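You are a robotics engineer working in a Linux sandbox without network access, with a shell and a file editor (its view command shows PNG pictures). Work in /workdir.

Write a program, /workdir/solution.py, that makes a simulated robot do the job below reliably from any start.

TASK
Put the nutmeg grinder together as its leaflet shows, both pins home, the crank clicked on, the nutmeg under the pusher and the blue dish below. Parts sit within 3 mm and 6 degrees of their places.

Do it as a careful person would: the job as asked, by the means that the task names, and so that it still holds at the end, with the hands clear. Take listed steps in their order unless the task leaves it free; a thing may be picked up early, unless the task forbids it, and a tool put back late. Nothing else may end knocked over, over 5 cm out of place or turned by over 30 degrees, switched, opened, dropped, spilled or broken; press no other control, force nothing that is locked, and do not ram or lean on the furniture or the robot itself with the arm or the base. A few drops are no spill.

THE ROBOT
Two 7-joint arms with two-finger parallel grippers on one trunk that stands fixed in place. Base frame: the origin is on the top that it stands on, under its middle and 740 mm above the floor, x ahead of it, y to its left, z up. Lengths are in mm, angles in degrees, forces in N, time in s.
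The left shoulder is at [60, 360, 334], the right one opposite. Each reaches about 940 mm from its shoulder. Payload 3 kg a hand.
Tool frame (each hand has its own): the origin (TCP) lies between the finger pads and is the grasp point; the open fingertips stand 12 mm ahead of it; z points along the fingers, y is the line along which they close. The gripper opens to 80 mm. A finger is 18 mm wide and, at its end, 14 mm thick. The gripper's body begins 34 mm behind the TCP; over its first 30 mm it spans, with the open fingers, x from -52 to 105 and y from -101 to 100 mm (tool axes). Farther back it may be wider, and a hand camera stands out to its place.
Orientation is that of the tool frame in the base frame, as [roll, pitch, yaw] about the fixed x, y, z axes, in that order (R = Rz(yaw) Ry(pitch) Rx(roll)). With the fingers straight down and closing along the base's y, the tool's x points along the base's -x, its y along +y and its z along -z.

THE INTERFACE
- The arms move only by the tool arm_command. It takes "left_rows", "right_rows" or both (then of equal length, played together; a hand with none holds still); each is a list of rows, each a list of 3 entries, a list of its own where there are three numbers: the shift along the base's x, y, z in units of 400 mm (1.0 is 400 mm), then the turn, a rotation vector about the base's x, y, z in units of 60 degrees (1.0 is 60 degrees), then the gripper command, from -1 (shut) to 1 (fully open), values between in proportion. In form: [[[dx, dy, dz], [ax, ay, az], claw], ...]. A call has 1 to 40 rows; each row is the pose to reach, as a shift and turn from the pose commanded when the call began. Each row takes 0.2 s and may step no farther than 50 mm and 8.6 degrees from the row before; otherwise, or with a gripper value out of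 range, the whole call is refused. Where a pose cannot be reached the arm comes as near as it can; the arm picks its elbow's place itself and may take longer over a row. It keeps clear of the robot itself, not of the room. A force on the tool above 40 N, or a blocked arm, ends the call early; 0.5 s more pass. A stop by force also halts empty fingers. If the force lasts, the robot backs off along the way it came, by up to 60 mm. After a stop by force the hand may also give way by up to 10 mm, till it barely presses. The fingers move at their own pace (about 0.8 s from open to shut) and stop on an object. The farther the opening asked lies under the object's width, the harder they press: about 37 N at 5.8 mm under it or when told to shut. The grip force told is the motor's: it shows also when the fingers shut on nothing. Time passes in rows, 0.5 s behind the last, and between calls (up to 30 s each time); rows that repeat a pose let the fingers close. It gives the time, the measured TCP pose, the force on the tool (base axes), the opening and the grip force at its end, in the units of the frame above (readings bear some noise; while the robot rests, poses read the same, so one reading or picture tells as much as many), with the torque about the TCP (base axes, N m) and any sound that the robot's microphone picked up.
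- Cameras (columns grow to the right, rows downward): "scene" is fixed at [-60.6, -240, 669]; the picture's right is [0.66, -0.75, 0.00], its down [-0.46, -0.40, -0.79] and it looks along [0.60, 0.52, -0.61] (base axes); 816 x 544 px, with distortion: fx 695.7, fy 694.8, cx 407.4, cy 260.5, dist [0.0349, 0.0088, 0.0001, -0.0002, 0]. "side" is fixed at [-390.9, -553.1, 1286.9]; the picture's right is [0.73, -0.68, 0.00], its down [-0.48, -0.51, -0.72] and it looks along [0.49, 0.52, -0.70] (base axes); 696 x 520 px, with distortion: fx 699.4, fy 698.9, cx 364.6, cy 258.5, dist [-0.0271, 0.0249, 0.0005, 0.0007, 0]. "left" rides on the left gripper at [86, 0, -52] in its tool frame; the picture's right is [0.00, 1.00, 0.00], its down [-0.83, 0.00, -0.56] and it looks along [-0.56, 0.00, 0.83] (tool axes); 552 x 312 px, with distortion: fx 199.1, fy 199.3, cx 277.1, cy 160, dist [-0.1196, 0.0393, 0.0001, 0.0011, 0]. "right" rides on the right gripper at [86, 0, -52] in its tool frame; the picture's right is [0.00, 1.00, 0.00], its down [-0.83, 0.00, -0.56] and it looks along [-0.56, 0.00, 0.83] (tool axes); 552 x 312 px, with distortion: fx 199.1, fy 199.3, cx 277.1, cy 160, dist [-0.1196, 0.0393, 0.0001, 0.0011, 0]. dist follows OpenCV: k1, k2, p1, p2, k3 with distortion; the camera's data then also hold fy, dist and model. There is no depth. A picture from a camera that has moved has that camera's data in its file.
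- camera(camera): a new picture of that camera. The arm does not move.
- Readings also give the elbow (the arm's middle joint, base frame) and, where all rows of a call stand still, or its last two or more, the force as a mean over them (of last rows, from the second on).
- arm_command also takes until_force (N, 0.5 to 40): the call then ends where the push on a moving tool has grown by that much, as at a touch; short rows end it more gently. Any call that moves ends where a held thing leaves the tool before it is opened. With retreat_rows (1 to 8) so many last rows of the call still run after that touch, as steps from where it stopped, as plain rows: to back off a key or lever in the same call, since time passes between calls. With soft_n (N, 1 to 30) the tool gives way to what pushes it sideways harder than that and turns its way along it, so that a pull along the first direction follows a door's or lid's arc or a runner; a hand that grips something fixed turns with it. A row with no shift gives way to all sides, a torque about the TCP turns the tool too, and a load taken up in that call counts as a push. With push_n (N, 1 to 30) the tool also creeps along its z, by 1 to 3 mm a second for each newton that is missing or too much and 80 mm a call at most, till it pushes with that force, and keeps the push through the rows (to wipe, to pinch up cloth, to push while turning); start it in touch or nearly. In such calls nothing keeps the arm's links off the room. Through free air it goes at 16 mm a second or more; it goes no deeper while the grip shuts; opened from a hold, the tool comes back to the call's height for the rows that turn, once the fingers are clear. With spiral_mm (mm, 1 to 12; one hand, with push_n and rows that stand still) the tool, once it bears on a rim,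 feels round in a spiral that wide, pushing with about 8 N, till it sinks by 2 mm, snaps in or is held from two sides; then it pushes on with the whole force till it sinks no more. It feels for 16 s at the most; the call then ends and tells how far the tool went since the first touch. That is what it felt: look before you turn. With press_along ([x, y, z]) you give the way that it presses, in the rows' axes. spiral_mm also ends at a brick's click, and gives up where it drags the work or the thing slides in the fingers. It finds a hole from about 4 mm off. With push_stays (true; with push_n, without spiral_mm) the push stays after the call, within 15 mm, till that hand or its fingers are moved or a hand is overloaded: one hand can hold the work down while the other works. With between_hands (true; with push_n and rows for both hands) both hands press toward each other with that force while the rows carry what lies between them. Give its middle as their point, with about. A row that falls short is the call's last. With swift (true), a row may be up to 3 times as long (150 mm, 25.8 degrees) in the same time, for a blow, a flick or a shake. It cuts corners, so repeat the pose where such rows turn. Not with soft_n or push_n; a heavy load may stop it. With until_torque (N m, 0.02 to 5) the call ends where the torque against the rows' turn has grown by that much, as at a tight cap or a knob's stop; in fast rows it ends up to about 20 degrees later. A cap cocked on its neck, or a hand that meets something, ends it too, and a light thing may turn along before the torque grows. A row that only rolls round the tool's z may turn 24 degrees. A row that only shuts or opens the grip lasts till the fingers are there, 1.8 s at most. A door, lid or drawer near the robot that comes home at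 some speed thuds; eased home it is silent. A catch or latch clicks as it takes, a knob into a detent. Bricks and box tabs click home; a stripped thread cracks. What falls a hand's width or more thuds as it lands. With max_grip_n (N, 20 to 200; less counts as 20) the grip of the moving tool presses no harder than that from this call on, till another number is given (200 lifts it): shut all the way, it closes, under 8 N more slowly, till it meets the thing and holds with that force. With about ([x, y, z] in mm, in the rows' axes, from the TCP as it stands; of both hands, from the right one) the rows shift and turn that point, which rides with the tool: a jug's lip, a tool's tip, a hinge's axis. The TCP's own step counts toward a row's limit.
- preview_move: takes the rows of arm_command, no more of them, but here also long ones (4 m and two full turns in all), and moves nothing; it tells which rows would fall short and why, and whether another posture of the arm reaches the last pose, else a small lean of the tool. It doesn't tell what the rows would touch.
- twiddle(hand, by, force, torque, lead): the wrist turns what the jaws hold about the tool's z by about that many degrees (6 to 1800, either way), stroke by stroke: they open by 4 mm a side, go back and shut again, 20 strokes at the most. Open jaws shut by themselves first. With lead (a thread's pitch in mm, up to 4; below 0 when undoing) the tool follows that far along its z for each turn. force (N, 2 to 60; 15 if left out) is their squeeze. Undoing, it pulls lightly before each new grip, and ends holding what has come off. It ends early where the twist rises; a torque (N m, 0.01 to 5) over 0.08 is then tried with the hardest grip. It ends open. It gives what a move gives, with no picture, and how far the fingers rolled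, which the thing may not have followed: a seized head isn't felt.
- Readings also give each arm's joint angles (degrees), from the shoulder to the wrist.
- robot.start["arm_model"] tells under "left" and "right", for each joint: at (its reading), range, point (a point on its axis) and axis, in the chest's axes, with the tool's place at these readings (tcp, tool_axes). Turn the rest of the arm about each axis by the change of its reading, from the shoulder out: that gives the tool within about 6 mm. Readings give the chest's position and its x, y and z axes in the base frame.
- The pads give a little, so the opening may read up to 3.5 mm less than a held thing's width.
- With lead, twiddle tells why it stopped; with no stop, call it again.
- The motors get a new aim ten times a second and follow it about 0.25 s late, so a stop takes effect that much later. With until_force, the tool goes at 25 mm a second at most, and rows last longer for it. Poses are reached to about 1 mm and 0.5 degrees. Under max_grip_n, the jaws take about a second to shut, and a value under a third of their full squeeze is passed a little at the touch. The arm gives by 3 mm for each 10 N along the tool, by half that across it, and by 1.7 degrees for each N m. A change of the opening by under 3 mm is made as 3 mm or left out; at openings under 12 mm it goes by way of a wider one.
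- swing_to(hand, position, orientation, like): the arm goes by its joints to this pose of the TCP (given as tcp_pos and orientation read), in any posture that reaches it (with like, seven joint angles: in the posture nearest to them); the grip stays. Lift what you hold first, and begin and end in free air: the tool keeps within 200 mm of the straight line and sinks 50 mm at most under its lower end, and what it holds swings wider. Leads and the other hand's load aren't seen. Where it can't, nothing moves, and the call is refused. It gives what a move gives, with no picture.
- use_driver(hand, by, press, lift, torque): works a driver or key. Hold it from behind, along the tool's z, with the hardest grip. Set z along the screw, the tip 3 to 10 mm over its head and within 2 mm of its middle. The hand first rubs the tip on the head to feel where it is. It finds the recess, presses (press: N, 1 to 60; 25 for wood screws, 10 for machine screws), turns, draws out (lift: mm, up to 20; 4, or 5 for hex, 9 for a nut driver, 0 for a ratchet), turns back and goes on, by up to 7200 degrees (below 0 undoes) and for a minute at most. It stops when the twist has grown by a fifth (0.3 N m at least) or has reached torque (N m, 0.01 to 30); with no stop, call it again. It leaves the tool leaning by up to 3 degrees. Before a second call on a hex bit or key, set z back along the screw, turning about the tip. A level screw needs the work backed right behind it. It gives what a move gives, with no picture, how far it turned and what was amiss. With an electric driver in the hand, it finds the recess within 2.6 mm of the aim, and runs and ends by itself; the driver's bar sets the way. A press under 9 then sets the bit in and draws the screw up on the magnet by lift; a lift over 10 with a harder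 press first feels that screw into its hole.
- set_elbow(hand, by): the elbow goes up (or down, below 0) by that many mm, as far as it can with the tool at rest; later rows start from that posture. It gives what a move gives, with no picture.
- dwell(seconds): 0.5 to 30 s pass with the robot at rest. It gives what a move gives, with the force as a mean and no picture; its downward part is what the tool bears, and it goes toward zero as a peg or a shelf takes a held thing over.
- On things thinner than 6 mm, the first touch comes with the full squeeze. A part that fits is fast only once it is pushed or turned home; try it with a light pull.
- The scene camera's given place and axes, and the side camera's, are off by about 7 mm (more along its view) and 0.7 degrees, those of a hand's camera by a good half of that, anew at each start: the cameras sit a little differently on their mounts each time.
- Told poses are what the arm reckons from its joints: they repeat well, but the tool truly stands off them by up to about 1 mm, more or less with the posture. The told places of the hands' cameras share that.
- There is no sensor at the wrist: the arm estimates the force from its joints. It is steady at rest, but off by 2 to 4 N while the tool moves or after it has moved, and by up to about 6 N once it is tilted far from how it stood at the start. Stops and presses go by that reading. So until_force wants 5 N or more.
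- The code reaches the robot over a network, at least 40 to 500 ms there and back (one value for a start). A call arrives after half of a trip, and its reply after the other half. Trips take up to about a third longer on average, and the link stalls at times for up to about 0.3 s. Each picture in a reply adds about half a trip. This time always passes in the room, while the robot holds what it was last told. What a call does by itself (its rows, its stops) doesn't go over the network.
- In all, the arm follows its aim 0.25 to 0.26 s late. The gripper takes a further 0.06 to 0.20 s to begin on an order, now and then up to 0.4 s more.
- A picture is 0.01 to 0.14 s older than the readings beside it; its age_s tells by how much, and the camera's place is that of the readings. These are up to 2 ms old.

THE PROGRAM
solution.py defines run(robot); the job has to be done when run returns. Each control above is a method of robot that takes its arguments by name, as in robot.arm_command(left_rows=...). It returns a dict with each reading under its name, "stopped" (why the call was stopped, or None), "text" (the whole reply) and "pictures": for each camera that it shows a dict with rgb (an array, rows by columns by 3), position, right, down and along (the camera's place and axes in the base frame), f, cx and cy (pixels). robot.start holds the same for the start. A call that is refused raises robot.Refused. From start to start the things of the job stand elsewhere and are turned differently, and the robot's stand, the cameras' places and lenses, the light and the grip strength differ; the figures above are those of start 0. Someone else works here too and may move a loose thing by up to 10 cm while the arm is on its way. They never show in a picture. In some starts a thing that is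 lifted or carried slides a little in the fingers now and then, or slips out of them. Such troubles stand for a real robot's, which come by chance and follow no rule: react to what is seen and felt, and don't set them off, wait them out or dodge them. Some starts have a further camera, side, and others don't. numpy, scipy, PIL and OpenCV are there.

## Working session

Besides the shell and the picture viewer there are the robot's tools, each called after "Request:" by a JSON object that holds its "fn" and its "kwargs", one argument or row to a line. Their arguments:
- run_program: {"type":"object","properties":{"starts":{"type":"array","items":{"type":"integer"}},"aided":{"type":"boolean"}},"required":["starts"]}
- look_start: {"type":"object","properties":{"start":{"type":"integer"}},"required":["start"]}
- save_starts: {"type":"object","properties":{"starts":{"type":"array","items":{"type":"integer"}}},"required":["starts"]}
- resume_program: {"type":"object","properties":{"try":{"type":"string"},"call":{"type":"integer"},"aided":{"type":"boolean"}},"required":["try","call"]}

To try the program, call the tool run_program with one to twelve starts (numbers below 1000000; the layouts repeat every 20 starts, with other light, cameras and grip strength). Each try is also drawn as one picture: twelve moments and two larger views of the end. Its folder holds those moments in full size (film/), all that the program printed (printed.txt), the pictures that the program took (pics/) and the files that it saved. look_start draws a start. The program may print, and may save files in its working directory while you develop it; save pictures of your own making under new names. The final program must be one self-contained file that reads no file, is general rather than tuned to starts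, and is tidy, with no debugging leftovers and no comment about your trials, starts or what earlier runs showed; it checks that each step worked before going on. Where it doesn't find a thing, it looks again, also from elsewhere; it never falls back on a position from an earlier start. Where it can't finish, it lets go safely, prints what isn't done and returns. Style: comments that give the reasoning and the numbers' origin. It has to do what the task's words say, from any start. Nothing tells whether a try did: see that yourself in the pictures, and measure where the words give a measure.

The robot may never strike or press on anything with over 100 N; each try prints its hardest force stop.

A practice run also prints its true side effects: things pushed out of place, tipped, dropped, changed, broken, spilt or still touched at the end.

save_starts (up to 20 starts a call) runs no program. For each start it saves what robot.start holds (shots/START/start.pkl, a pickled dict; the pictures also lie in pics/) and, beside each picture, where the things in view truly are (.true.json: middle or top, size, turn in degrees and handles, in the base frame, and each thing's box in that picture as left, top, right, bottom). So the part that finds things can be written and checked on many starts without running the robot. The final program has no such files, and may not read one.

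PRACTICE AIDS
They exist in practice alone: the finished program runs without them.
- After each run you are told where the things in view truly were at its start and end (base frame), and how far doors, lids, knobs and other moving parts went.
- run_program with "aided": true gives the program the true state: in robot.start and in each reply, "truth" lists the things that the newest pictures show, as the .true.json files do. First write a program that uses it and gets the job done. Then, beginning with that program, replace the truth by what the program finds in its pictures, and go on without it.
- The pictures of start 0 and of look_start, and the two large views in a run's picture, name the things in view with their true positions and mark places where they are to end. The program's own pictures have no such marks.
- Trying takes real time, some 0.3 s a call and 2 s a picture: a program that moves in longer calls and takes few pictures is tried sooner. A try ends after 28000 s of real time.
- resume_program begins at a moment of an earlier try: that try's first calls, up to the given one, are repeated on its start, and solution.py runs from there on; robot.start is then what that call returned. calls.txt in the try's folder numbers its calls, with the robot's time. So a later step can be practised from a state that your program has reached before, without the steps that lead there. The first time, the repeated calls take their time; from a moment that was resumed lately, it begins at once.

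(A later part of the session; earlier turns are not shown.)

```bash
cd /workdir; cat src/h_plan.py
```

```text
# ---------------------------------------------------------------------------
# Planning: which hand takes a part how, and where the base has to stand for that
# ---------------------------------------------------------------------------

# The leaflet's steps 2 to 11: the part, what takes it, its pose on that, the way in, how deep it goes in,
# and how far short of home the hand may let go of it. The pins come from the base's label side (-y).
Seat = namedtuple("Seat", "taker pose way depth shorts")
SEATS = {
    "column": Seat("base", TR(SOCKET_X, 0, 16), -UP, 23, (0,)),
    "pin1": Seat("base", TR(SOCKET_X, -22, 29) @ RX(-90), EYE4[1, :3], 49, (0, 8, 16)),
    "housing": Seat("column", TR(0, 0, 56.5), -UP, 23.5, (0,)),
    "pin2": Seat("housing", TR(0, -22, 10.5) @ RX(-90), EYE4[1, :3], 49, (0, 8, 16)),
    "drum": Seat("housing", TR(41, 0, AXLE_Z) @ RZ(180) @ RY(90), -EYE4[0, :3], 72, (19, 24)),
    "crank": Seat("housing", TR(-51.8, 0, AXLE_Z) @ RZ(90) @ RX(90), EYE4[0, :3], 17, (0,)),
    "chute": Seat("housing", TR(0, 0, 81), -UP, 12, (0,)),
    "nutmeg": Seat("chute", TR(0, 0, -7.5), -UP, 50, (48,)),
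    "pusher": Seat("chute", TR(0, 0, 14.5), -UP, 27.5, (0, 10)),
    "dish": Seat("base", TR(RECESS_X, 0, 12), -UP, 4, (0,)),
}
HANGING = TR(-51.8, 0, AXLE_Z) @ RY(90)     # the crank on the housing once it is let go


def lean(heading, tilt):
    """The tool pointing down, turned about the upright, its fingers tilted toward its camera's side."""
    return RZ(heading) @ RY(tilt) @ DOWN


def grasps(frame, headings, width, best, ahead=0.0, most=65):
    """Tool poses round a point of a part, which lies `ahead` of the TCP; the width there; what each costs."""
    return [(frame @ lean(heading, tilt) @ TR(0, 0, -ahead), width, abs(tilt - best) / 15)
            for heading in headings for tilt in range(-most, most + 1, 5)]


# The points are high enough for the fingertips (12 to 15 mm under the TCP) to clear what is below.
SQUARE, ROUND = range(0, 360, 90), range(0, 360, 30)
GRASPS = {
    # Closing along the base, the pads bear its weight's lever; across it, it would swing between them.
    "base": grasps(TR(SOCKET_X, 0, 32), (90, 270), 43.7, 0, most=20),
    "column": grasps(TR(0, 0, 70), SQUARE, 30, 10),
    "pin": grasps(RX(90) @ TR(0, -17.5, 8), (270,), 18, 35) + grasps(RX(90) @ TR(0, -17.5, 8), (90,), 18, -60),
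    "housing": grasps(TR(0, 0, 86), (0, 180), 45.2, 10) + grasps(TR(-2, 0, 79), (90, 270), 54, 10),
    "drum": grasps(RY(-90) @ TR(17, 0, 1), (180,), 45.4, 35) + grasps(RY(-90) @ TR(17, 0, 1), (0,), 45.4, -20),
    "crank": (grasps(RX(-90) @ TR(55.5, 14, 0), (90, 270), 27.6, 15, 3.5, 40)
              + grasps(RX(90) @ TR(55.5, -14, 0), (90, 270), 27.6, 15, 3.5, 40)),
    "chute": grasps(TR(0, 0, 32), SQUARE, 36, 5),
    "nutmeg": grasps(TR(0, 0, 11), ROUND, 22, 0, 6, 30),
    "pusher": grasps(TR(0, 0, 50), ROUND, 23, 5, 4, 50),
    "dish": grasps(TR(0, 0, 23.4), ROUND, 56, -20, 7, 40),
}
# Turns that leave a part as it was.
ALIKE = {
    "column": [RZ(a) @ end for a in (0, 180) for end in (EYE4, TR(0, 0, 79.5) @ RX(180))],
    "chute": [RZ(a) @ end for a in SQUARE for end in (EYE4, TR(0, 0, 41.7) @ RX(180))],
    "pin": [RZ(a) for a in SQUARE], "pusher": [RZ(a) for a in SQUARE],
    "drum": [RZ(a) for a in ROUND], "nutmeg": [RZ(a) for a in ROUND], "dish": [RZ(a) for a in ROUND],
}

GOOD = 8.0                  # mm of air, or degrees of joint room, beyond which more is no use
GAPE, SLACKEN = 20.0, 10.0  # how much wider than a part the fingers stand to take it, and to let it go
BACK, LIFT = 40.0, 20.0     # mm of straight way before a grasp, and of straight lift after it

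# Where a part is to be let go, the way in, the length of that way, and what this choice costs.
Goal = namedtuple("Goal", "pose way length cost seat short")
# `lying` is the part's pose as the grasp counts it.
Plan = namedtuple("Plan", "name worth margin arm grasp width lying goal")


def kind(name):
    return name.rstrip("12")


def goals_for(name, places):
    seat = SEATS[name]
    way = places[seat.taker][:3, :3] @ seat.way
    # The crank goes on with its arm level, to either side.
    poses = [seat.pose, seat.pose @ RZ(180)] if name == "crank" else [seat.pose]
    return [Goal(shifted(places[seat.taker] @ S, -way * short), way, seat.depth - short,
                 (short - seat.shorts[0]) / 4, S, short) for S in poses for short in seat.shorts]


def goal_on_table(T):
    return Goal(T, -UP, 0.0, 0.0, None, 0)


def entry(goal):
    """The shift from a goal to where the free move ends and the way in begins."""
    return -goal.way * (goal.length + 12) + UP * 5


def margins(arm, stages, width, solids):
    """For each of many choices, the least margin over the stages of a move; each stage is a stack of poses."""
    least = np.where(stages[0][:, 2, 2] < -0.2, GOOD, -99.0)       # no hand gets under a part on a table
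    postures = np.zeros((len(stages), len(least), 7))
    for q, poses in zip(postures, stages):
        k = np.nonzero(least > 0)[0]
        q[k], room = arm.chain.solve(poses[k])
        # The stages are joined by straight moves, in which the arm cannot change over to another posture.
        steady = np.abs(q[k] - postures[0, k]).max(1, initial=0) < 40
        least[k] = np.minimum(least[k], np.where(steady, room - JOINT_ROOM, -99))
    for q in postures:
        k = np.nonzero(least > 0)[0]
        # Fingers have to come close to things, so a millimetre there counts as four.
        least[k] = np.minimum(least[k], arm.clearance(q[k], width, solids, far=GOOD, fingers=4))
    return least


def plan_move(arm, name, places, goals, enough=np.inf):
    """The best way for one hand to bring a part to one of the goals, or None. Cheap grasps are tried first."""
    hands = placed(np.array([grasp[0] for grasp in GRASPS[kind(name)]]), HAND)
    fits = distance(hands, SHAPES[name].solids, table=False) > 0
    table = sorted((grasp for grasp, ok in zip(GRASPS[kind(name)], fits) if ok), key=lambda grasp: grasp[2])
    alike = places[name] @ np.array(ALIKE.get(kind(name), [EYE4]))
    solids, best, known = solids_of(places, but=[name]) + arm.other.as_solids(arm.other.parked), None, {}
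    for first in range(0, len(table), 24):
        G, widths, costs = (np.array(column) for column in zip(*table[first:first + 24]))
        if best and (best.worth >= GOOD - costs[0] or best.margin >= enough):
            break
        for width in set(widths):
            for goal in goals:
                k = np.nonzero((widths == width) & (GOOD - costs - goal.cost > (best.worth if best else -99)))[0]
                T = goal.pose @ G[k]
                put = margins(arm, [T, pose(entry(goal)) @ T, T @ TR(0, 0, -BACK)], width + SLACKEN, solids)
                k, put = k[put > 0], put[put > 0]
                if not len(k):
                    continue
                T = (alike[:, None] @ G[k]).reshape(-1, 4, 4)
                # Symmetry brings the same tool pose up again and again, so each is rated once.
                keys = [S.round(2).tobytes() for S in T + 1000]
                new = list({key: i for i, key in enumerate(keys) if key not in known}.values())
                if new:
                    N = T[new]
                    rated = margins(arm, [N, N @ TR(0, 0, -BACK), TR(0, 0, LIFT) @ N], min(width + GAPE, 80), solids)
                    known.update(zip([keys[i] for i in new], rated))
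                margin = np.minimum(np.reshape([known[key] for key in keys], (len(alike), -1)), put)
                # A part is best taken with the fingers closing level, and not far from upright.
                aslant = (10 * np.abs(T[:, 2, 1]) + (1 + T[:, 2, 2])).reshape(margin.shape)
                worth = np.where(margin > 0, margin - costs[k] - goal.cost - aslant, -99)
                i, j = np.unravel_index(worth.argmax(), worth.shape)
                if worth[i, j] > (best.worth if best else -99):
                    best = Plan(name, worth[i, j], margin[i, j], arm, G[k[j]], width, alike[i], goal)
    return best


def push_frame(name, places):
    """The point where a pin or the drum is pushed home, with x along the push and z up."""
    seat = SEATS[name]
    heading = np.degrees(np.arctan2(seat.way[1], seat.way[0]))
    return places[seat.taker] @ pose(seat.pose[:3, 3]) @ RZ(heading) @ (TR(0, 0, 0) if name == "drum" else TR(-22, 0, 2))


def plan_push(arm, name, places, short, other):
    """Margin, tool pose at home and opening for pushing with the fingertips' leading edge, the other arm
    being in the posture `other`. A pin is pushed with shut fingers; on the drum's rim (radius 20 to 25 mm)
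    they stand 30 mm apart, and the hand may roll about the drum."""
    frame, opening = push_frame(name, places), 30 if name == "drum" else 0
    choices = [(frame @ RX(roll) @ lean(heading, side * tilt) @ TR(-9 * side, 0, -12), abs(roll) / 60 + abs(tilt - 40) / 20)
               for roll in (range(-90, 91, 15) if name == "drum" else (0,))
               for heading, side in ((180, 1), (0, -1)) for tilt in range(15, 76, 5)]
    T, costs = (np.array(column) for column in zip(*choices))
    solids = solids_of(places, but=[name]) + arm.other.as_solids(other)
    way = frame[:3, 0]
    margin = margins(arm, [T, pose(-way * (short + 25)) @ T], opening, solids)
    k = np.where(margin > 0, margin - costs, margin - 99).argmax()
    return margin[k], T[k], opening


def plan_backstop(plan, places):
    """How the other hand holds the drum in while the crank is pressed on."""
    q = plan.arm.chain.solve(plan.goal.pose @ plan.grasp)[0][0]
    return plan_push(plan.arm.other, "drum", places, 0, q)


def built_up_to(name, places):
    """The places as they will be when it is this part's turn."""
    places = dict(places)
    for earlier, seat in list(SEATS.items())[:list(SEATS).index(name)]:
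        places[earlier] = places[seat.taker] @ (HANGING if earlier == "crank" else seat.pose)
    return places


def plan_step(arms, name, places, enough=np.inf):
    """The best plan for one of the leaflet's steps, or None. The first arm, which stands in front of the
    work, is preferred."""
    best = None
    for arm, cost in zip(arms, (0, 3)):
        if best and (best.worth >= GOOD - cost or best.margin >= enough):
            break
        plan = plan_move(arm, name, places, goals_for(name, places), enough)
        if plan and name == "crank":
            lost = max(plan.margin - plan_backstop(plan, places)[0], 0)
            plan = plan._replace(worth=plan.worth - lost, margin=plan.margin - lost) if lost < plan.margin else None
        if plan and (not best or plan.worth - cost > best.worth):
            best = plan._replace(worth=plan.worth - cost)
    return best


def free_spots(name, places, yaws, step):
    """Poses at which a part has 10 mm of air all round, and is surely on the table: within the outline of
    the things that stand on it. The nearest come first."""
    feet = np.vstack([apply(T, SHAPES[n].tri.reshape(-1, 3)) for n, T in places.items()])
    table = cv2.convexHull(feet[feet[:, 2] < 12, :2].astype(np.float32))
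    lying = LYING[name][-1 if kind(name) == "pin" else 0][0]
    x, y = np.round(places[name][:2, 3])
    spots = [TR(x + i, y + j, 0) for i in range(-20 * step, 20 * step, step) for j in range(-20 * step, 20 * step, step)
             if cv2.pointPolygonTest(table, (x + i, y + j), True) > (50 if name == "base" else 15)]
    poses = np.array([T @ RZ(yaw) @ lying for T in spots for yaw in yaws]).reshape(-1, 4, 4)
    clear = distance(placed(poses, load_balls(name, EYE4)), solids_of(places, but=[name]), 11, table=False) > 10
    return sorted(poses[clear], key=lambda T: gap(T, places[name])[0])


UNDOABLE = 20.0


def lack(arms, names, places, floor=np.inf):
    """What these steps lack of a fair margin, summed up. The sum ends once it has passed `floor`."""
    total = 0.0
    for name in names:
        plan = plan_step(arms, name, built_up_to(name, places), enough=3)
        total += max((1 if name == "dish" else 3) - plan.margin, 0) if plan else UNDOABLE
        if total >= floor:
            break
    return total


def plan_shift(arms, name, spots, steps, places, floor, tries):
    """The move of a part to one of the spots after which the steps lack least, and less than `floor`."""
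    best = None
    for T in spots:
        if floor <= 0 or not tries:
            break
        plan = next(filter(None, (plan_move(arm, name, places, [goal_on_table(T)], enough=2) for arm in arms)), None)
        if plan:
            tries -= 1
            after = lack(arms, steps, {**places, name: T}, floor) + max(2 - plan.margin, 0)
            if after < floor:
                best, floor = plan, after - 1
    return best


def can_take(arm, name, places):
    return plan_move(arm, name, places, [goal_on_table(places[name])], enough=0) is not None


def plan_base(arms, places):
    """The move of the base that gives the hands room, or None if it may stay. Drum and crank come from
    its two ends and the pins from its front, so the leaflet is best behind it."""
    front = yaw_of(places["leaflet"])
    spots = sorted(free_spots("base", places, front + np.array([0, -15, 15, -30, 30]), 20),
                   key=lambda T: gap(T, places["base"])[0] + abs(wrap(yaw_of(T) - front)))
    # A part that can't be taken as it stands says nothing about the base; it is seen to afterwards.
    steps = [name for name in ("crank", "dish", "pin2", "pin1", "drum", "housing", "column", "chute", "pusher", "nutmeg")
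             if any(can_take(arm, name, built_up_to(name, {**places, "base": TR(0, 0, -900)})) for arm in arms)]
    return plan_shift(arms, "base", spots, steps, places, lack(arms, steps, places) - 2, 60)


def plan_help(arms, step, places, loose):
    """For a step that can't be done as things stand: a move of its part, or of a loose part that is in the
    way, after which it can."""
    for name in [step] + [n for n in loose if n != step and kind(n) not in ("pin", "drum")]:
        without = {**places, name: TR(0, 0, -900)}
        able = [arm for arm in arms if can_take(arm, name, places)]
        if able and (name == step or lack(arms, [step], without) < UNDOABLE):
            period = LYING[name][0][1]
            spots = free_spots(name, places, range(0, period, 45), 35)
            # The left hand is most at ease some 450 mm from its shoulder, and the tower needs 150 mm round it.
            tower = apply(places["base"], [SOCKET_X, 0, 0])
            spots.sort(key=lambda T: abs(np.hypot(*(T[:2, 3] - arms[0].chain.shoulder[:2])) - 450) / 3
                       + max(150 - np.hypot(*(T[:2, 3] - tower[:2])), 0))
            steps = [step] + [n for n in loose if n != step and (n == name or lack(arms, [n], places) < UNDOABLE)]
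            plan = plan_shift(arms, name, spots[:200], steps, places, UNDOABLE, 40)
            if plan:
                return plan
    return None


# The hand camera in the tool frame, as the robot's description gives it.
CAMERA = TR(86, 0, -52) @ RY(-34) @ RZ(90)


def plan_view(arm, places, point, heading, slope, reach):
    """A tool pose from which the camera sees a point, from about `reach` mm away, looking along `heading`
    and `slope` degrees downward; or None. The point lies above the picture's middle, clear of the fingers."""
    choices = [(pose(point) @ RZ(heading + turned) @ RY(90 + min(slope + steeper, 90)) @ RZ(roll - 90)
                @ TR(0, 0, -reach - farther) @ RX(-10) @ inv(CAMERA),
                abs(turned) / 12 + steeper / 8 + farther / 25 + abs(roll) / 200)
               for turned in (0, -20, 20, -45, 45) for steeper in (0, 12, 25) for farther in (0, 40, 90)
               for roll in range(-180, 180, 45)]
    T, costs = (np.array(column) for column in zip(*choices))
    q, room = arm.chain.solve(T)
    k = np.nonzero(room > JOINT_ROOM + 3)[0]
    solids = solids_of(places, but=[arm.load]) + arm.other.as_solids()
    air = arm.clearance(q[k], 80, solids, arm.load_balls(), 25)
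    k, air = k[air > 10], air[air > 10]
    return T[k[(air / 5 - costs[k]).argmax()]] if len(k) else None
```

```bash
cd /workdir; cat src/a_geom.py src/b_parts.py src/c_kin.py src/d_space.py
```

```text
"""Assembles the nutmeg grinder as its leaflet shows."""
from collections import namedtuple

import cv2
import numpy as np
from scipy.spatial.transform import Rotation

# ---------------------------------------------------------------------------
# Poses: 4x4 matrices, in mm and degrees
# ---------------------------------------------------------------------------


def unit(v):
    v = np.asarray(v, float)
    return v / (np.linalg.norm(v, axis=-1, keepdims=True) + 1e-12)


def pose(p=(0, 0, 0), R=None):
    T = np.eye(4)
    T[:3, 3] = p
    if R is not None:
        T[:3, :3] = R
    return T


def twist(v):
    """The pose of a shift (first three numbers) and a rotation vector (last three)."""
    return pose(v[:3], Rotation.from_rotvec(np.array(v[3:], float), degrees=True).as_matrix())


def untwist(T):
    return np.r_[T[:3, 3], Rotation.from_matrix(T[:3, :3]).as_rotvec(degrees=True)]


def turn(axis, angle):
    """Turns about the x, y or z axis (0, 1, 2); an array of angles gives a stack of poses."""
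    a = np.radians(angle)
    T = np.zeros(np.shape(a) + (4, 4)) + np.eye(4)
    i, j = (axis + 1) % 3, (axis + 2) % 3
    T[..., i, i] = T[..., j, j] = np.cos(a)
    T[..., j, i], T[..., i, j] = np.sin(a), -np.sin(a)
    return T


def RX(a):
    return turn(0, a)


def RY(a):
    return turn(1, a)


def RZ(a):
    return turn(2, a)


def TR(x, y, z):
    return pose((x, y, z))


def inv(T):
    return pose(-T[:3, :3].T @ T[:3, 3], T[:3, :3].T)


def apply(T, P):
    return np.asarray(P) @ T[:3, :3].T + T[:3, 3]


def shifted(T, v):
    return pose(v) @ T


def yaw_of(T):
    return np.degrees(np.arctan2(T[1, 0], T[0, 0]))


def wrap(a, period=360):
    return (a + period / 2) % period - period / 2


def gap(A, B):
    """How far apart two poses are, in mm and in degrees."""
    d = untwist(inv(A) @ B)
    return np.linalg.norm(d[:3]), np.linalg.norm(d[3:])


def line(A, B, step=20.0, angle=5.0):
    """Poses on the straight way from A (left out) to B."""
    mm, deg = gap(A, B)
    n = max(1, int(np.ceil(max(mm / step, deg / angle))))
    spin = untwist(inv(A) @ B) * [0, 0, 0, 1, 1, 1]
    return [shifted(A @ twist(spin * k / n), (B[:3, 3] - A[:3, 3]) * k / n) for k in range(1, n + 1)]


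EYE4 = np.eye(4)
UP = np.array([0, 0, 1.0])
DOWN = RY(180)      # the tool with its fingers down, closing along y, the camera on the -x side


# ---------------------------------------------------------------------------
# The parts. Sizes were measured in close-up pictures; they are those of the edges as a camera sees
# them, which bevels draw in by some tenths of a mm.
# ---------------------------------------------------------------------------


class Shape:
    """A thing's surface (what it hides), its edges (what is seen of it) and its bulk (what may be hit)."""

    def __init__(self):
        self.tri = np.zeros((0, 3, 3))
        self.edges = np.zeros((0, 13))      # point, direction, the two faces' normals, whether it is sharp
        self.solids = []                    # pose, half sizes, whether it is round about its z

    def loft(self, rings, T=EYE4):
        """Joins rings of points by faces. The rings run up the outside and down the inside."""
        G = np.array([apply(T, ring) for ring in rings])
        H = np.roll(G, -1, 1)
        N = unit(np.cross(H[1:] - G[:-1], G[1:] - H[:-1]))
        tri = np.concatenate([np.stack([G[:-1], H[:-1], H[1:]], 2), np.stack([G[:-1], H[1:], G[1:]], 2)])
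        tri = tri.reshape(-1, 3, 3)
        area = np.linalg.norm(np.cross(tri[:, 1] - tri[:, 0], tri[:, 2] - tri[:, 0]), axis=1)
        self.tri = np.vstack([self.tri, tri[area > 1e-6]])
        for i in range(len(G) - 1):
            for j in range(G.shape[1]):
                self.edge(G[i, j], G[i + 1, j], N[i, j], N[i, j - 1])
                if i:
                    self.edge(G[i, j], H[i, j], N[i - 1, j], N[i, j])
        return self

    def edge(self, a, b, n1, n2, sharp=False):
        length = np.linalg.norm(b - a)
        if length > 0.3:
            n = max(1, int(round(length / 2.5)))
            points = a + (np.arange(n)[:, None] + 0.5) / n * (b - a)
            rest = np.r_[(b - a) / length, n1, n2, sharp or n1 @ n2 < 0.8]
            self.edges = np.vstack([self.edges, np.c_[points, np.tile(rest, (n, 1))]])

    def turned(self, profile, T=EYE4, sides=32):
        a = np.arange(sides) * 2 * np.pi / sides
        return self.loft([np.c_[r * np.cos(a), r * np.sin(a), z + 0 * a] for r, z in profile], T)

    def square(self, profile, T=EYE4):
        return self.loft([[[r, r, z], [-r, r, z], [-r, -r, z], [r, -r, z]] for r, z in profile], T)

    def block(self, low, high, T=EYE4):
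        middle, half = (np.array(high) + low) / 2, (np.array(high) - low) / 2
        return self.square([(0, -1), (1, -1), (1, 1), (0, 1)], T @ pose(middle, np.diag(half)))

    def plate(self, x, y, z, corner):
        a = np.radians(np.arange(24) % 6 * 18 + np.arange(24) // 6 * 90)
        mid = np.radians(45 + np.arange(24) // 6 * 90)
        rim = np.c_[np.sign(np.cos(mid)) * (x - corner) + corner * np.cos(a),
                    np.sign(np.sin(mid)) * (y - corner) + corner * np.sin(a)]
        return self.loft([np.c_[rim * k, h + 0 * a] for k, h in ((0, 0), (1, 0), (1, z), (0, z))])

    def ball(self, r, T):
        return self.turned([(r * np.sin(a), -r * np.cos(a)) for a in np.linspace(0, np.pi, 11)], T, 20)

    def hole(self, r, T):
        """The rim of a hole in a flat face."""
        sides = max(12, int(r * 2.4))
        a = np.arange(sides + 1) * 2 * np.pi / sides
        P = apply(T, np.c_[np.cos(a), np.sin(a), 0 * a] * r / np.cos(np.pi / sides))
        for i in range(sides):
            self.edge(P[i], P[i + 1], T[:3, 2], T[:3, 2], True)
        return self

    def cross_holes(self, x, half, z):
        return self.hole(3.35, TR(x, half, z) @ RX(-90)).hole(3.35, TR(x, -half, z) @ RX(90))

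    def bulk(self, half, T, is_round=False):
        self.solids.append((T, np.array(half, float), is_round))
        return self


SOCKET_X, RECESS_X = -34.0, 32.0        # along the base, from its middle
AXLE_Z = 52.8                           # the drum's axis over the housing's foot


def make_shapes():
    """Standing parts have their origin under their middle; pin, drum and crank have their axis along z."""
    s = {name: Shape() for name in ("base", "column", "housing", "pin", "drum", "crank", "chute", "nutmeg",
                                    "pusher", "dish", "rest", "leaflet")}
    (s["base"].plate(74.8, 51.7, 15.4, 10)
     .square([(21.85, 14), (21.85, 38.4), (15.6, 38.4), (15.6, 14)], TR(SOCKET_X, 0, 0))
     .cross_holes(SOCKET_X, 21.85, 28.8).hole(23.6, TR(RECESS_X, 0, 15.5))
     .bulk((75, 52, 8), TR(0, 0, 8)).bulk((22, 22, 12), TR(SOCKET_X, 0, 27)))
    (s["column"].square([(0, 0), (14.8, 0), (14.8, 79), (0, 79)])
     .cross_holes(0, 14.8, 12.7).cross_holes(0, 14.8, 66.8).bulk((15, 15, 40), TR(0, 0, 40)))
    axle = TR(0, 0, AXLE_Z) @ RY(90)
    (s["housing"].square([(0, 0), (21.9, 0), (21.9, 26), (0, 26)]).cross_holes(0, 21.9, 10.5)
     .square([(22.6, 68), (22.6, 92.4), (18.6, 92.4), (18.6, 81), (0, 81)])
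     .turned([(0, -28.8), (28.1, -28.8), (28.1, 24.8), (23.5, 24.8), (23.5, -25), (0, -25)], axle, 48)
     .hole(8.2, axle @ TR(0, 0, -28.8) @ RY(180))
     .bulk((22.6, 22.6, 46.5), TR(0, 0, 46.5)).bulk((28.2, 28.2, 27), axle @ TR(0, 0, -2), True))
    # The pin's origin lies in its head's inner face.
    (s["pin"].square([(0, -21.5), (8.95, -21.5), (8.95, -0.5), (0, -0.5)])
     .turned([(3, -0.5), (3, 46), (1.8, 49), (0, 49)], sides=16)
     .bulk((9, 9, 11), TR(0, 0, -11)).bulk((3, 3, 24.5), TR(0, 0, 24.5), True))
    # The drum's origin lies in its rim's outer face.
    (s["drum"].turned([(0, 60), (20.1, 60), (20.1, 0), (25.25, 0), (25.25, 5.7), (22.7, 5.7), (22.7, 64.4),
                       (0, 64.4)], sides=48).turned([(7.5, 64.4), (7.5, 86.2), (6.2, 87.7), (0, 87.7)], sides=20)
     .bulk((25.4, 25.4, 3), TR(0, 0, 3), True).bulk((23, 23, 32.5), TR(0, 0, 32.5), True)
     .bulk((7.5, 7.5, 12), TR(0, 0, 76), True))
    # The crank's origin lies in its hub's closed end; its arm runs along x.
    (s["crank"].turned([(0, 0), (14, 0), (14, 22), (8.1, 22), (8.1, 5), (0, 5)])
     .block((10, -7.6, 0), (62.8, 7.6, 4.6)).ball(13.8, TR(55.5, 0, -14))
     .bulk((14, 14, 11), TR(0, 0, 11), True).bulk((27, 8, 2.5), TR(36, 0, 2.5))
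     .bulk((14, 14, 13), TR(56, 0, -13), True))
    (s["chute"].square([(14.5, 0), (17.9, 0), (17.9, 41.3), (14.5, 41.3), (14.5, 0)])
     .bulk((18, 18, 21), TR(0, 0, 21)))
    s["nutmeg"].ball(10.9, TR(0, 0, 11)).bulk((11, 11, 11), TR(0, 0, 11), True)
    (s["pusher"].square([(0, 0), (13.75, 0), (13.75, 36.3), (0, 36.3)])
     .turned([(7.7, 36), (7.7, 41), (11.45, 44.2), (11.45, 55.7), (7, 59.9), (0, 59.9)], sides=24)
     .bulk((14, 14, 19), TR(0, 0, 19)).bulk((12, 12, 12), TR(0, 0, 48), True))
    (s["dish"].turned([(0, 0), (20.7, 0), (28.1, 23.4), (26.1, 23.4), (18.7, 2), (0, 2)], sides=48)
     .bulk((28, 28, 12), TR(0, 0, 12), True))
    # The rest is a board with a hole to hang it by, two forks for the pins and two rails for the drum.
    (s["rest"].plate(124.8, 54.8, 9.6, 10).hole(6, TR(-100, 28, 9.7)).bulk((125, 55, 5), TR(0, 0, 5))
     .bulk((35, 6, 10.5), TR(-40, 5, 10.5)).bulk((25, 18, 10.5), TR(68, 0, 10.5)))
    # The leaflet's origin lies under the middle of its foot edge. It leans back by 30 degrees, and the wall
    # stands behind its prop.
    (s["leaflet"].block((-210, 0, 0), (210, 2, 300), TR(0, 0, 5) @ RX(-30))
     .bulk((212, 60, 158), RX(-30) @ TR(0, 57, 153)).bulk((900, 100, 900), TR(0, 295, 0)))
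    s["pin1"] = s["pin2"] = s["pin"]
    return s


SHAPES = make_shapes()


def finger_shape(width):
    """What the fingers may hide in their hand's picture, in the tool frame, drawn a little too large."""
    shape = Shape()
    for side in (1, -1):
        shape.loft([[[x, side * (width / 2 + y), z] for x, y in ((h, b), (-h, b), (-h, a), (h, a))][::side]
                    for h, a, b, z in ((0, 12, 12, -45), (14, 1, 30, -45), (11.5, -1, 17, -10), (11, -1, 15, 14),
                                       (0, 7, 7, 14))])
    return shape


# ---------------------------------------------------------------------------
# Arm kinematics
# ---------------------------------------------------------------------------

# Link lengths as robot.start["arm_model"] gives them: shoulder to elbow, the elbow's offset, elbow to
# wrist, the wrist's offset, and from there to the TCP.
UPPER, CRANKED, FORE, WRIST, TOOL = 316.0, 82.5, 384.0, 88.0, 207.0
LINK_A, LINK_B = np.hypot(UPPER, CRANKED), np.hypot(FORE, CRANKED)


class Chain:
    """One arm's joints. Poses are planned with joint 3 at zero, which is the posture with the elbow on top."""

    def __init__(self, start, hand):
        model = start["arm_model"][hand]
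        self.shoulder = np.array(start["chest position"]) + model["point"][0]
        self.limits = np.array(model["range"], float)
        # The two arms are mirror images: their rolling joints count the opposite way.
        self.sign = float(np.sign(model["axis"][0][2]))

    def frames(self, q):
        """Frames of elbow, wrist (before and after its bend) and tool for a stack of joint readings."""
        q = np.asarray(q, float)
        s = self.sign
        elbow = (pose(self.shoulder) @ RZ(s * q[..., 0]) @ RY(q[..., 1]) @ RZ(s * q[..., 2])
                 @ TR(CRANKED, 0, UPPER))
        fore = elbow @ RY(q[..., 3]) @ TR(-CRANKED, 0, FORE) @ RZ(s * q[..., 4])
        wrist = fore @ RY(q[..., 5])
        tool = wrist @ TR(-WRIST, 0, TOOL) @ RZ(s * q[..., 6])
        return elbow, fore, wrist, tool

    def solve(self, T):
        """Joint readings for a stack of tool poses, and the degrees left to the nearest joint's end.

        Joint 7 is swept: each value fixes the wrist point, and so the forearm. Where the wrist's
        bending axis stands square to that forearm, the chain closes."""
        T = np.asarray(T, float).reshape(-1, 4, 4)
        sweep = np.linspace(*self.limits[6], 42)
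        miss = self._close(T[:, None], sweep[None])[1]
        i, j = np.nonzero(miss[:, :-1] * miss[:, 1:] <= 0)
        q7 = sweep[j] + (sweep[1] - sweep[0]) * miss[i, j] / (miss[i, j] - miss[i, j + 1] + 1e-12)
        q = self._close(T[i], q7)[0]
        # With the forearm rolled over and the wrist bent backward, the arm would not get there by itself.
        room = np.nan_to_num(np.minimum.reduce([self.room(q), 125 - np.abs(q[:, 4]), q[:, 5] - 5]), nan=-99.0)
        rank = np.minimum(room, 0) * 100 - np.abs(q[:, 4])
        best, left = np.zeros((len(T), 7)), np.full(len(T), -99.0)
        order = np.argsort(np.nan_to_num(rank, nan=-1e9))
        best[i[order]], left[i[order]] = q[order], room[order]
        return best, left

    def room(self, q):
        room = np.minimum(q - self.limits[:, 0], self.limits[:, 1] - q)
        # The elbow is straight at 27 degrees (its two offsets), which ends the reach before its limit does.
        return np.minimum(room.min(-1), q[..., 3] - 35)

    def _close(self, T, q7):
        a = np.radians(self.sign * q7)[..., None]
        z = T[..., :3, 2] + 0 * a
        x = T[..., :3, 0] * np.cos(a) - T[..., :3, 1] * np.sin(a)
        y = np.cross(z, x)
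        w = T[..., :3, 3] - TOOL * z + WRIST * x - self.shoulder
        d = np.linalg.norm(w, axis=-1)
        with np.errstate(invalid="ignore"):
            lift = np.arccos((d * d + LINK_A ** 2 - LINK_B ** 2) / (2 * d * LINK_A))
            bend = np.arccos((d * d - LINK_A ** 2 - LINK_B ** 2) / (2 * LINK_A * LINK_B))
        q1 = np.arctan2(w[..., 1], w[..., 0])
        q2 = np.arccos(w[..., 2] / d) - lift - np.arctan2(CRANKED, UPPER)
        q4 = bend + np.arctan2(CRANKED, UPPER) + np.arctan2(CRANKED, FORE)
        fore = np.stack([np.sin(q2 + q4) * np.cos(q1), np.sin(q2 + q4) * np.sin(q1), np.cos(q2 + q4)], -1)
        side = np.stack([-np.sin(q1), np.cos(q1), 0 * q1], -1)
        q5 = np.arctan2((np.cross(side, y) * fore).sum(-1), (side * y).sum(-1))
        q6 = np.arctan2((np.cross(fore, z) * y).sum(-1), (fore * z).sum(-1))
        s = self.sign
        q = np.degrees(np.stack([s * q1, q2, 0 * q1, q4, s * q5, q6, 0 * q1], -1))
        q[..., 6] = q7
        return q, (fore * y).sum(-1)


# ---------------------------------------------------------------------------
# Clearance: the moving arm is a set of balls, what it may hit a set of blocks and cylinders
# ---------------------------------------------------------------------------


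def skin(low, high, step, margin):
    """Balls of radius `margin` all over a block's surface."""
    axes = [np.linspace(a, b, int(np.ceil(abs(b - a) / step)) + 1) for a, b in zip(low, high)]
    P = np.stack(np.meshgrid(*axes), -1).reshape(-1, 3)
    P = P[(np.isclose(P, low) | np.isclose(P, high)).any(1)]
    return np.c_[P, np.full(len(P), margin)]


def rod(a, b, radius, n):
    return np.c_[np.linspace(a, b, n), np.full(n, radius)]


def placed(T, balls):
    """Balls as they lie at each pose of a stack."""
    P = balls[:, :3] @ np.swapaxes(T[..., :3, :3], -1, -2) + T[..., None, :3, 3]
    return np.concatenate([P, np.broadcast_to(balls[:, 3:], P.shape[:-1] + (1,))], -1)


# The gripper's body narrows toward the fingers; the camera stands out on its +x side and a plug on its
# -x side. Each keeps 4 mm of air.
HAND = np.vstack([skin((-22, -101, -60), (22, 101, -34), 13, 4), rod((0, -78, -78), (0, 78, -78), 37, 9),
                  skin((-52, -16, -100), (-30, 16, -44), 14, 4),
                  skin((64, -21, -72), (105, 21, -34), 14, 4), rod((30, 0, -95), (70, 0, -65), 16, 4),
                  rod((0, 0, -120), (0, 0, -150), 52, 2), rod((30, 30, -135), (-30, 30, -135), 50, 3),
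                  rod((30, -30, -135), (-30, -30, -135), 50, 3)])
WRIST_LINK = np.vstack([rod((-WRIST, 0, 50), (-WRIST, 0, -35), 58, 3), rod((-WRIST, 0, 0), (0, 0, 0), 62, 3)])
FOREARM = np.vstack([rod((0, 0, -270), (0, 0, 0), 68, 6), rod((0, -65, -90), (0, -65, 0), 55, 3),
                     rod((0, 65, -90), (0, 65, 0), 55, 3)])
ELBOW = np.vstack([rod((0, -50, 0), (0, 50, 0), 72, 3), rod((-CRANKED, 0, -150), (-CRANKED, 0, -60), 70, 2)])


def finger_balls(width):
    """Fingers are 18 mm wide and 14 mm thick at the tip, and thicker toward the body."""
    half = np.vstack([skin((-9, width / 2, -8), (9, width / 2 + 14, 12), 7, 1),
                      skin((-10, width / 2 + 4, -34), (10, width / 2 + 24, -18), 10, 1.5)])
    return np.vstack([half, half * [1, -1, 1, 1]])


def load_balls(name, T):
    """A carried part, T being its pose in the tool frame."""
    return np.vstack([placed(T @ S, skin(-half, half, 14, 1)) for S, half, _ in SHAPES[name].solids])


def solids_of(places, but=()):
    return [(T @ S, half, is_round) for name, T in places.items() if name not in but
            for S, half, is_round in SHAPES[name].solids]


def distance(balls, solids, far=40.0, table=True):
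    """The least distance (`far` at most) from each set of balls in a stack to the solids and the table."""
    least = np.minimum((balls[..., 2] - balls[..., 3]).min(-1), far) if table else np.full(len(balls), far)
    low = (balls[..., :3] - balls[..., 3:]).min(-2) - far
    high = (balls[..., :3] + balls[..., 3:]).max(-2) + far
    for T, half, is_round in solids if len(balls) else ():
        extent = np.abs(T[:3, :3]) @ half
        near = np.nonzero(((low < T[:3, 3] + extent) & (high > T[:3, 3] - extent)).all(-1))[0]
        if len(near):
            P = np.abs((balls[near, :, :3] - T[:3, 3]) @ T[:3, :3])
            if is_round:
                P[..., 0], P[..., 1] = np.hypot(P[..., 0], P[..., 1]), 0
            P -= half
            d = np.linalg.norm(np.maximum(P, 0), axis=-1) + np.minimum(P.max(-1), 0) - balls[near, :, 3]
            least[near] = np.minimum(least[near], d.min(-1))
    return least
```

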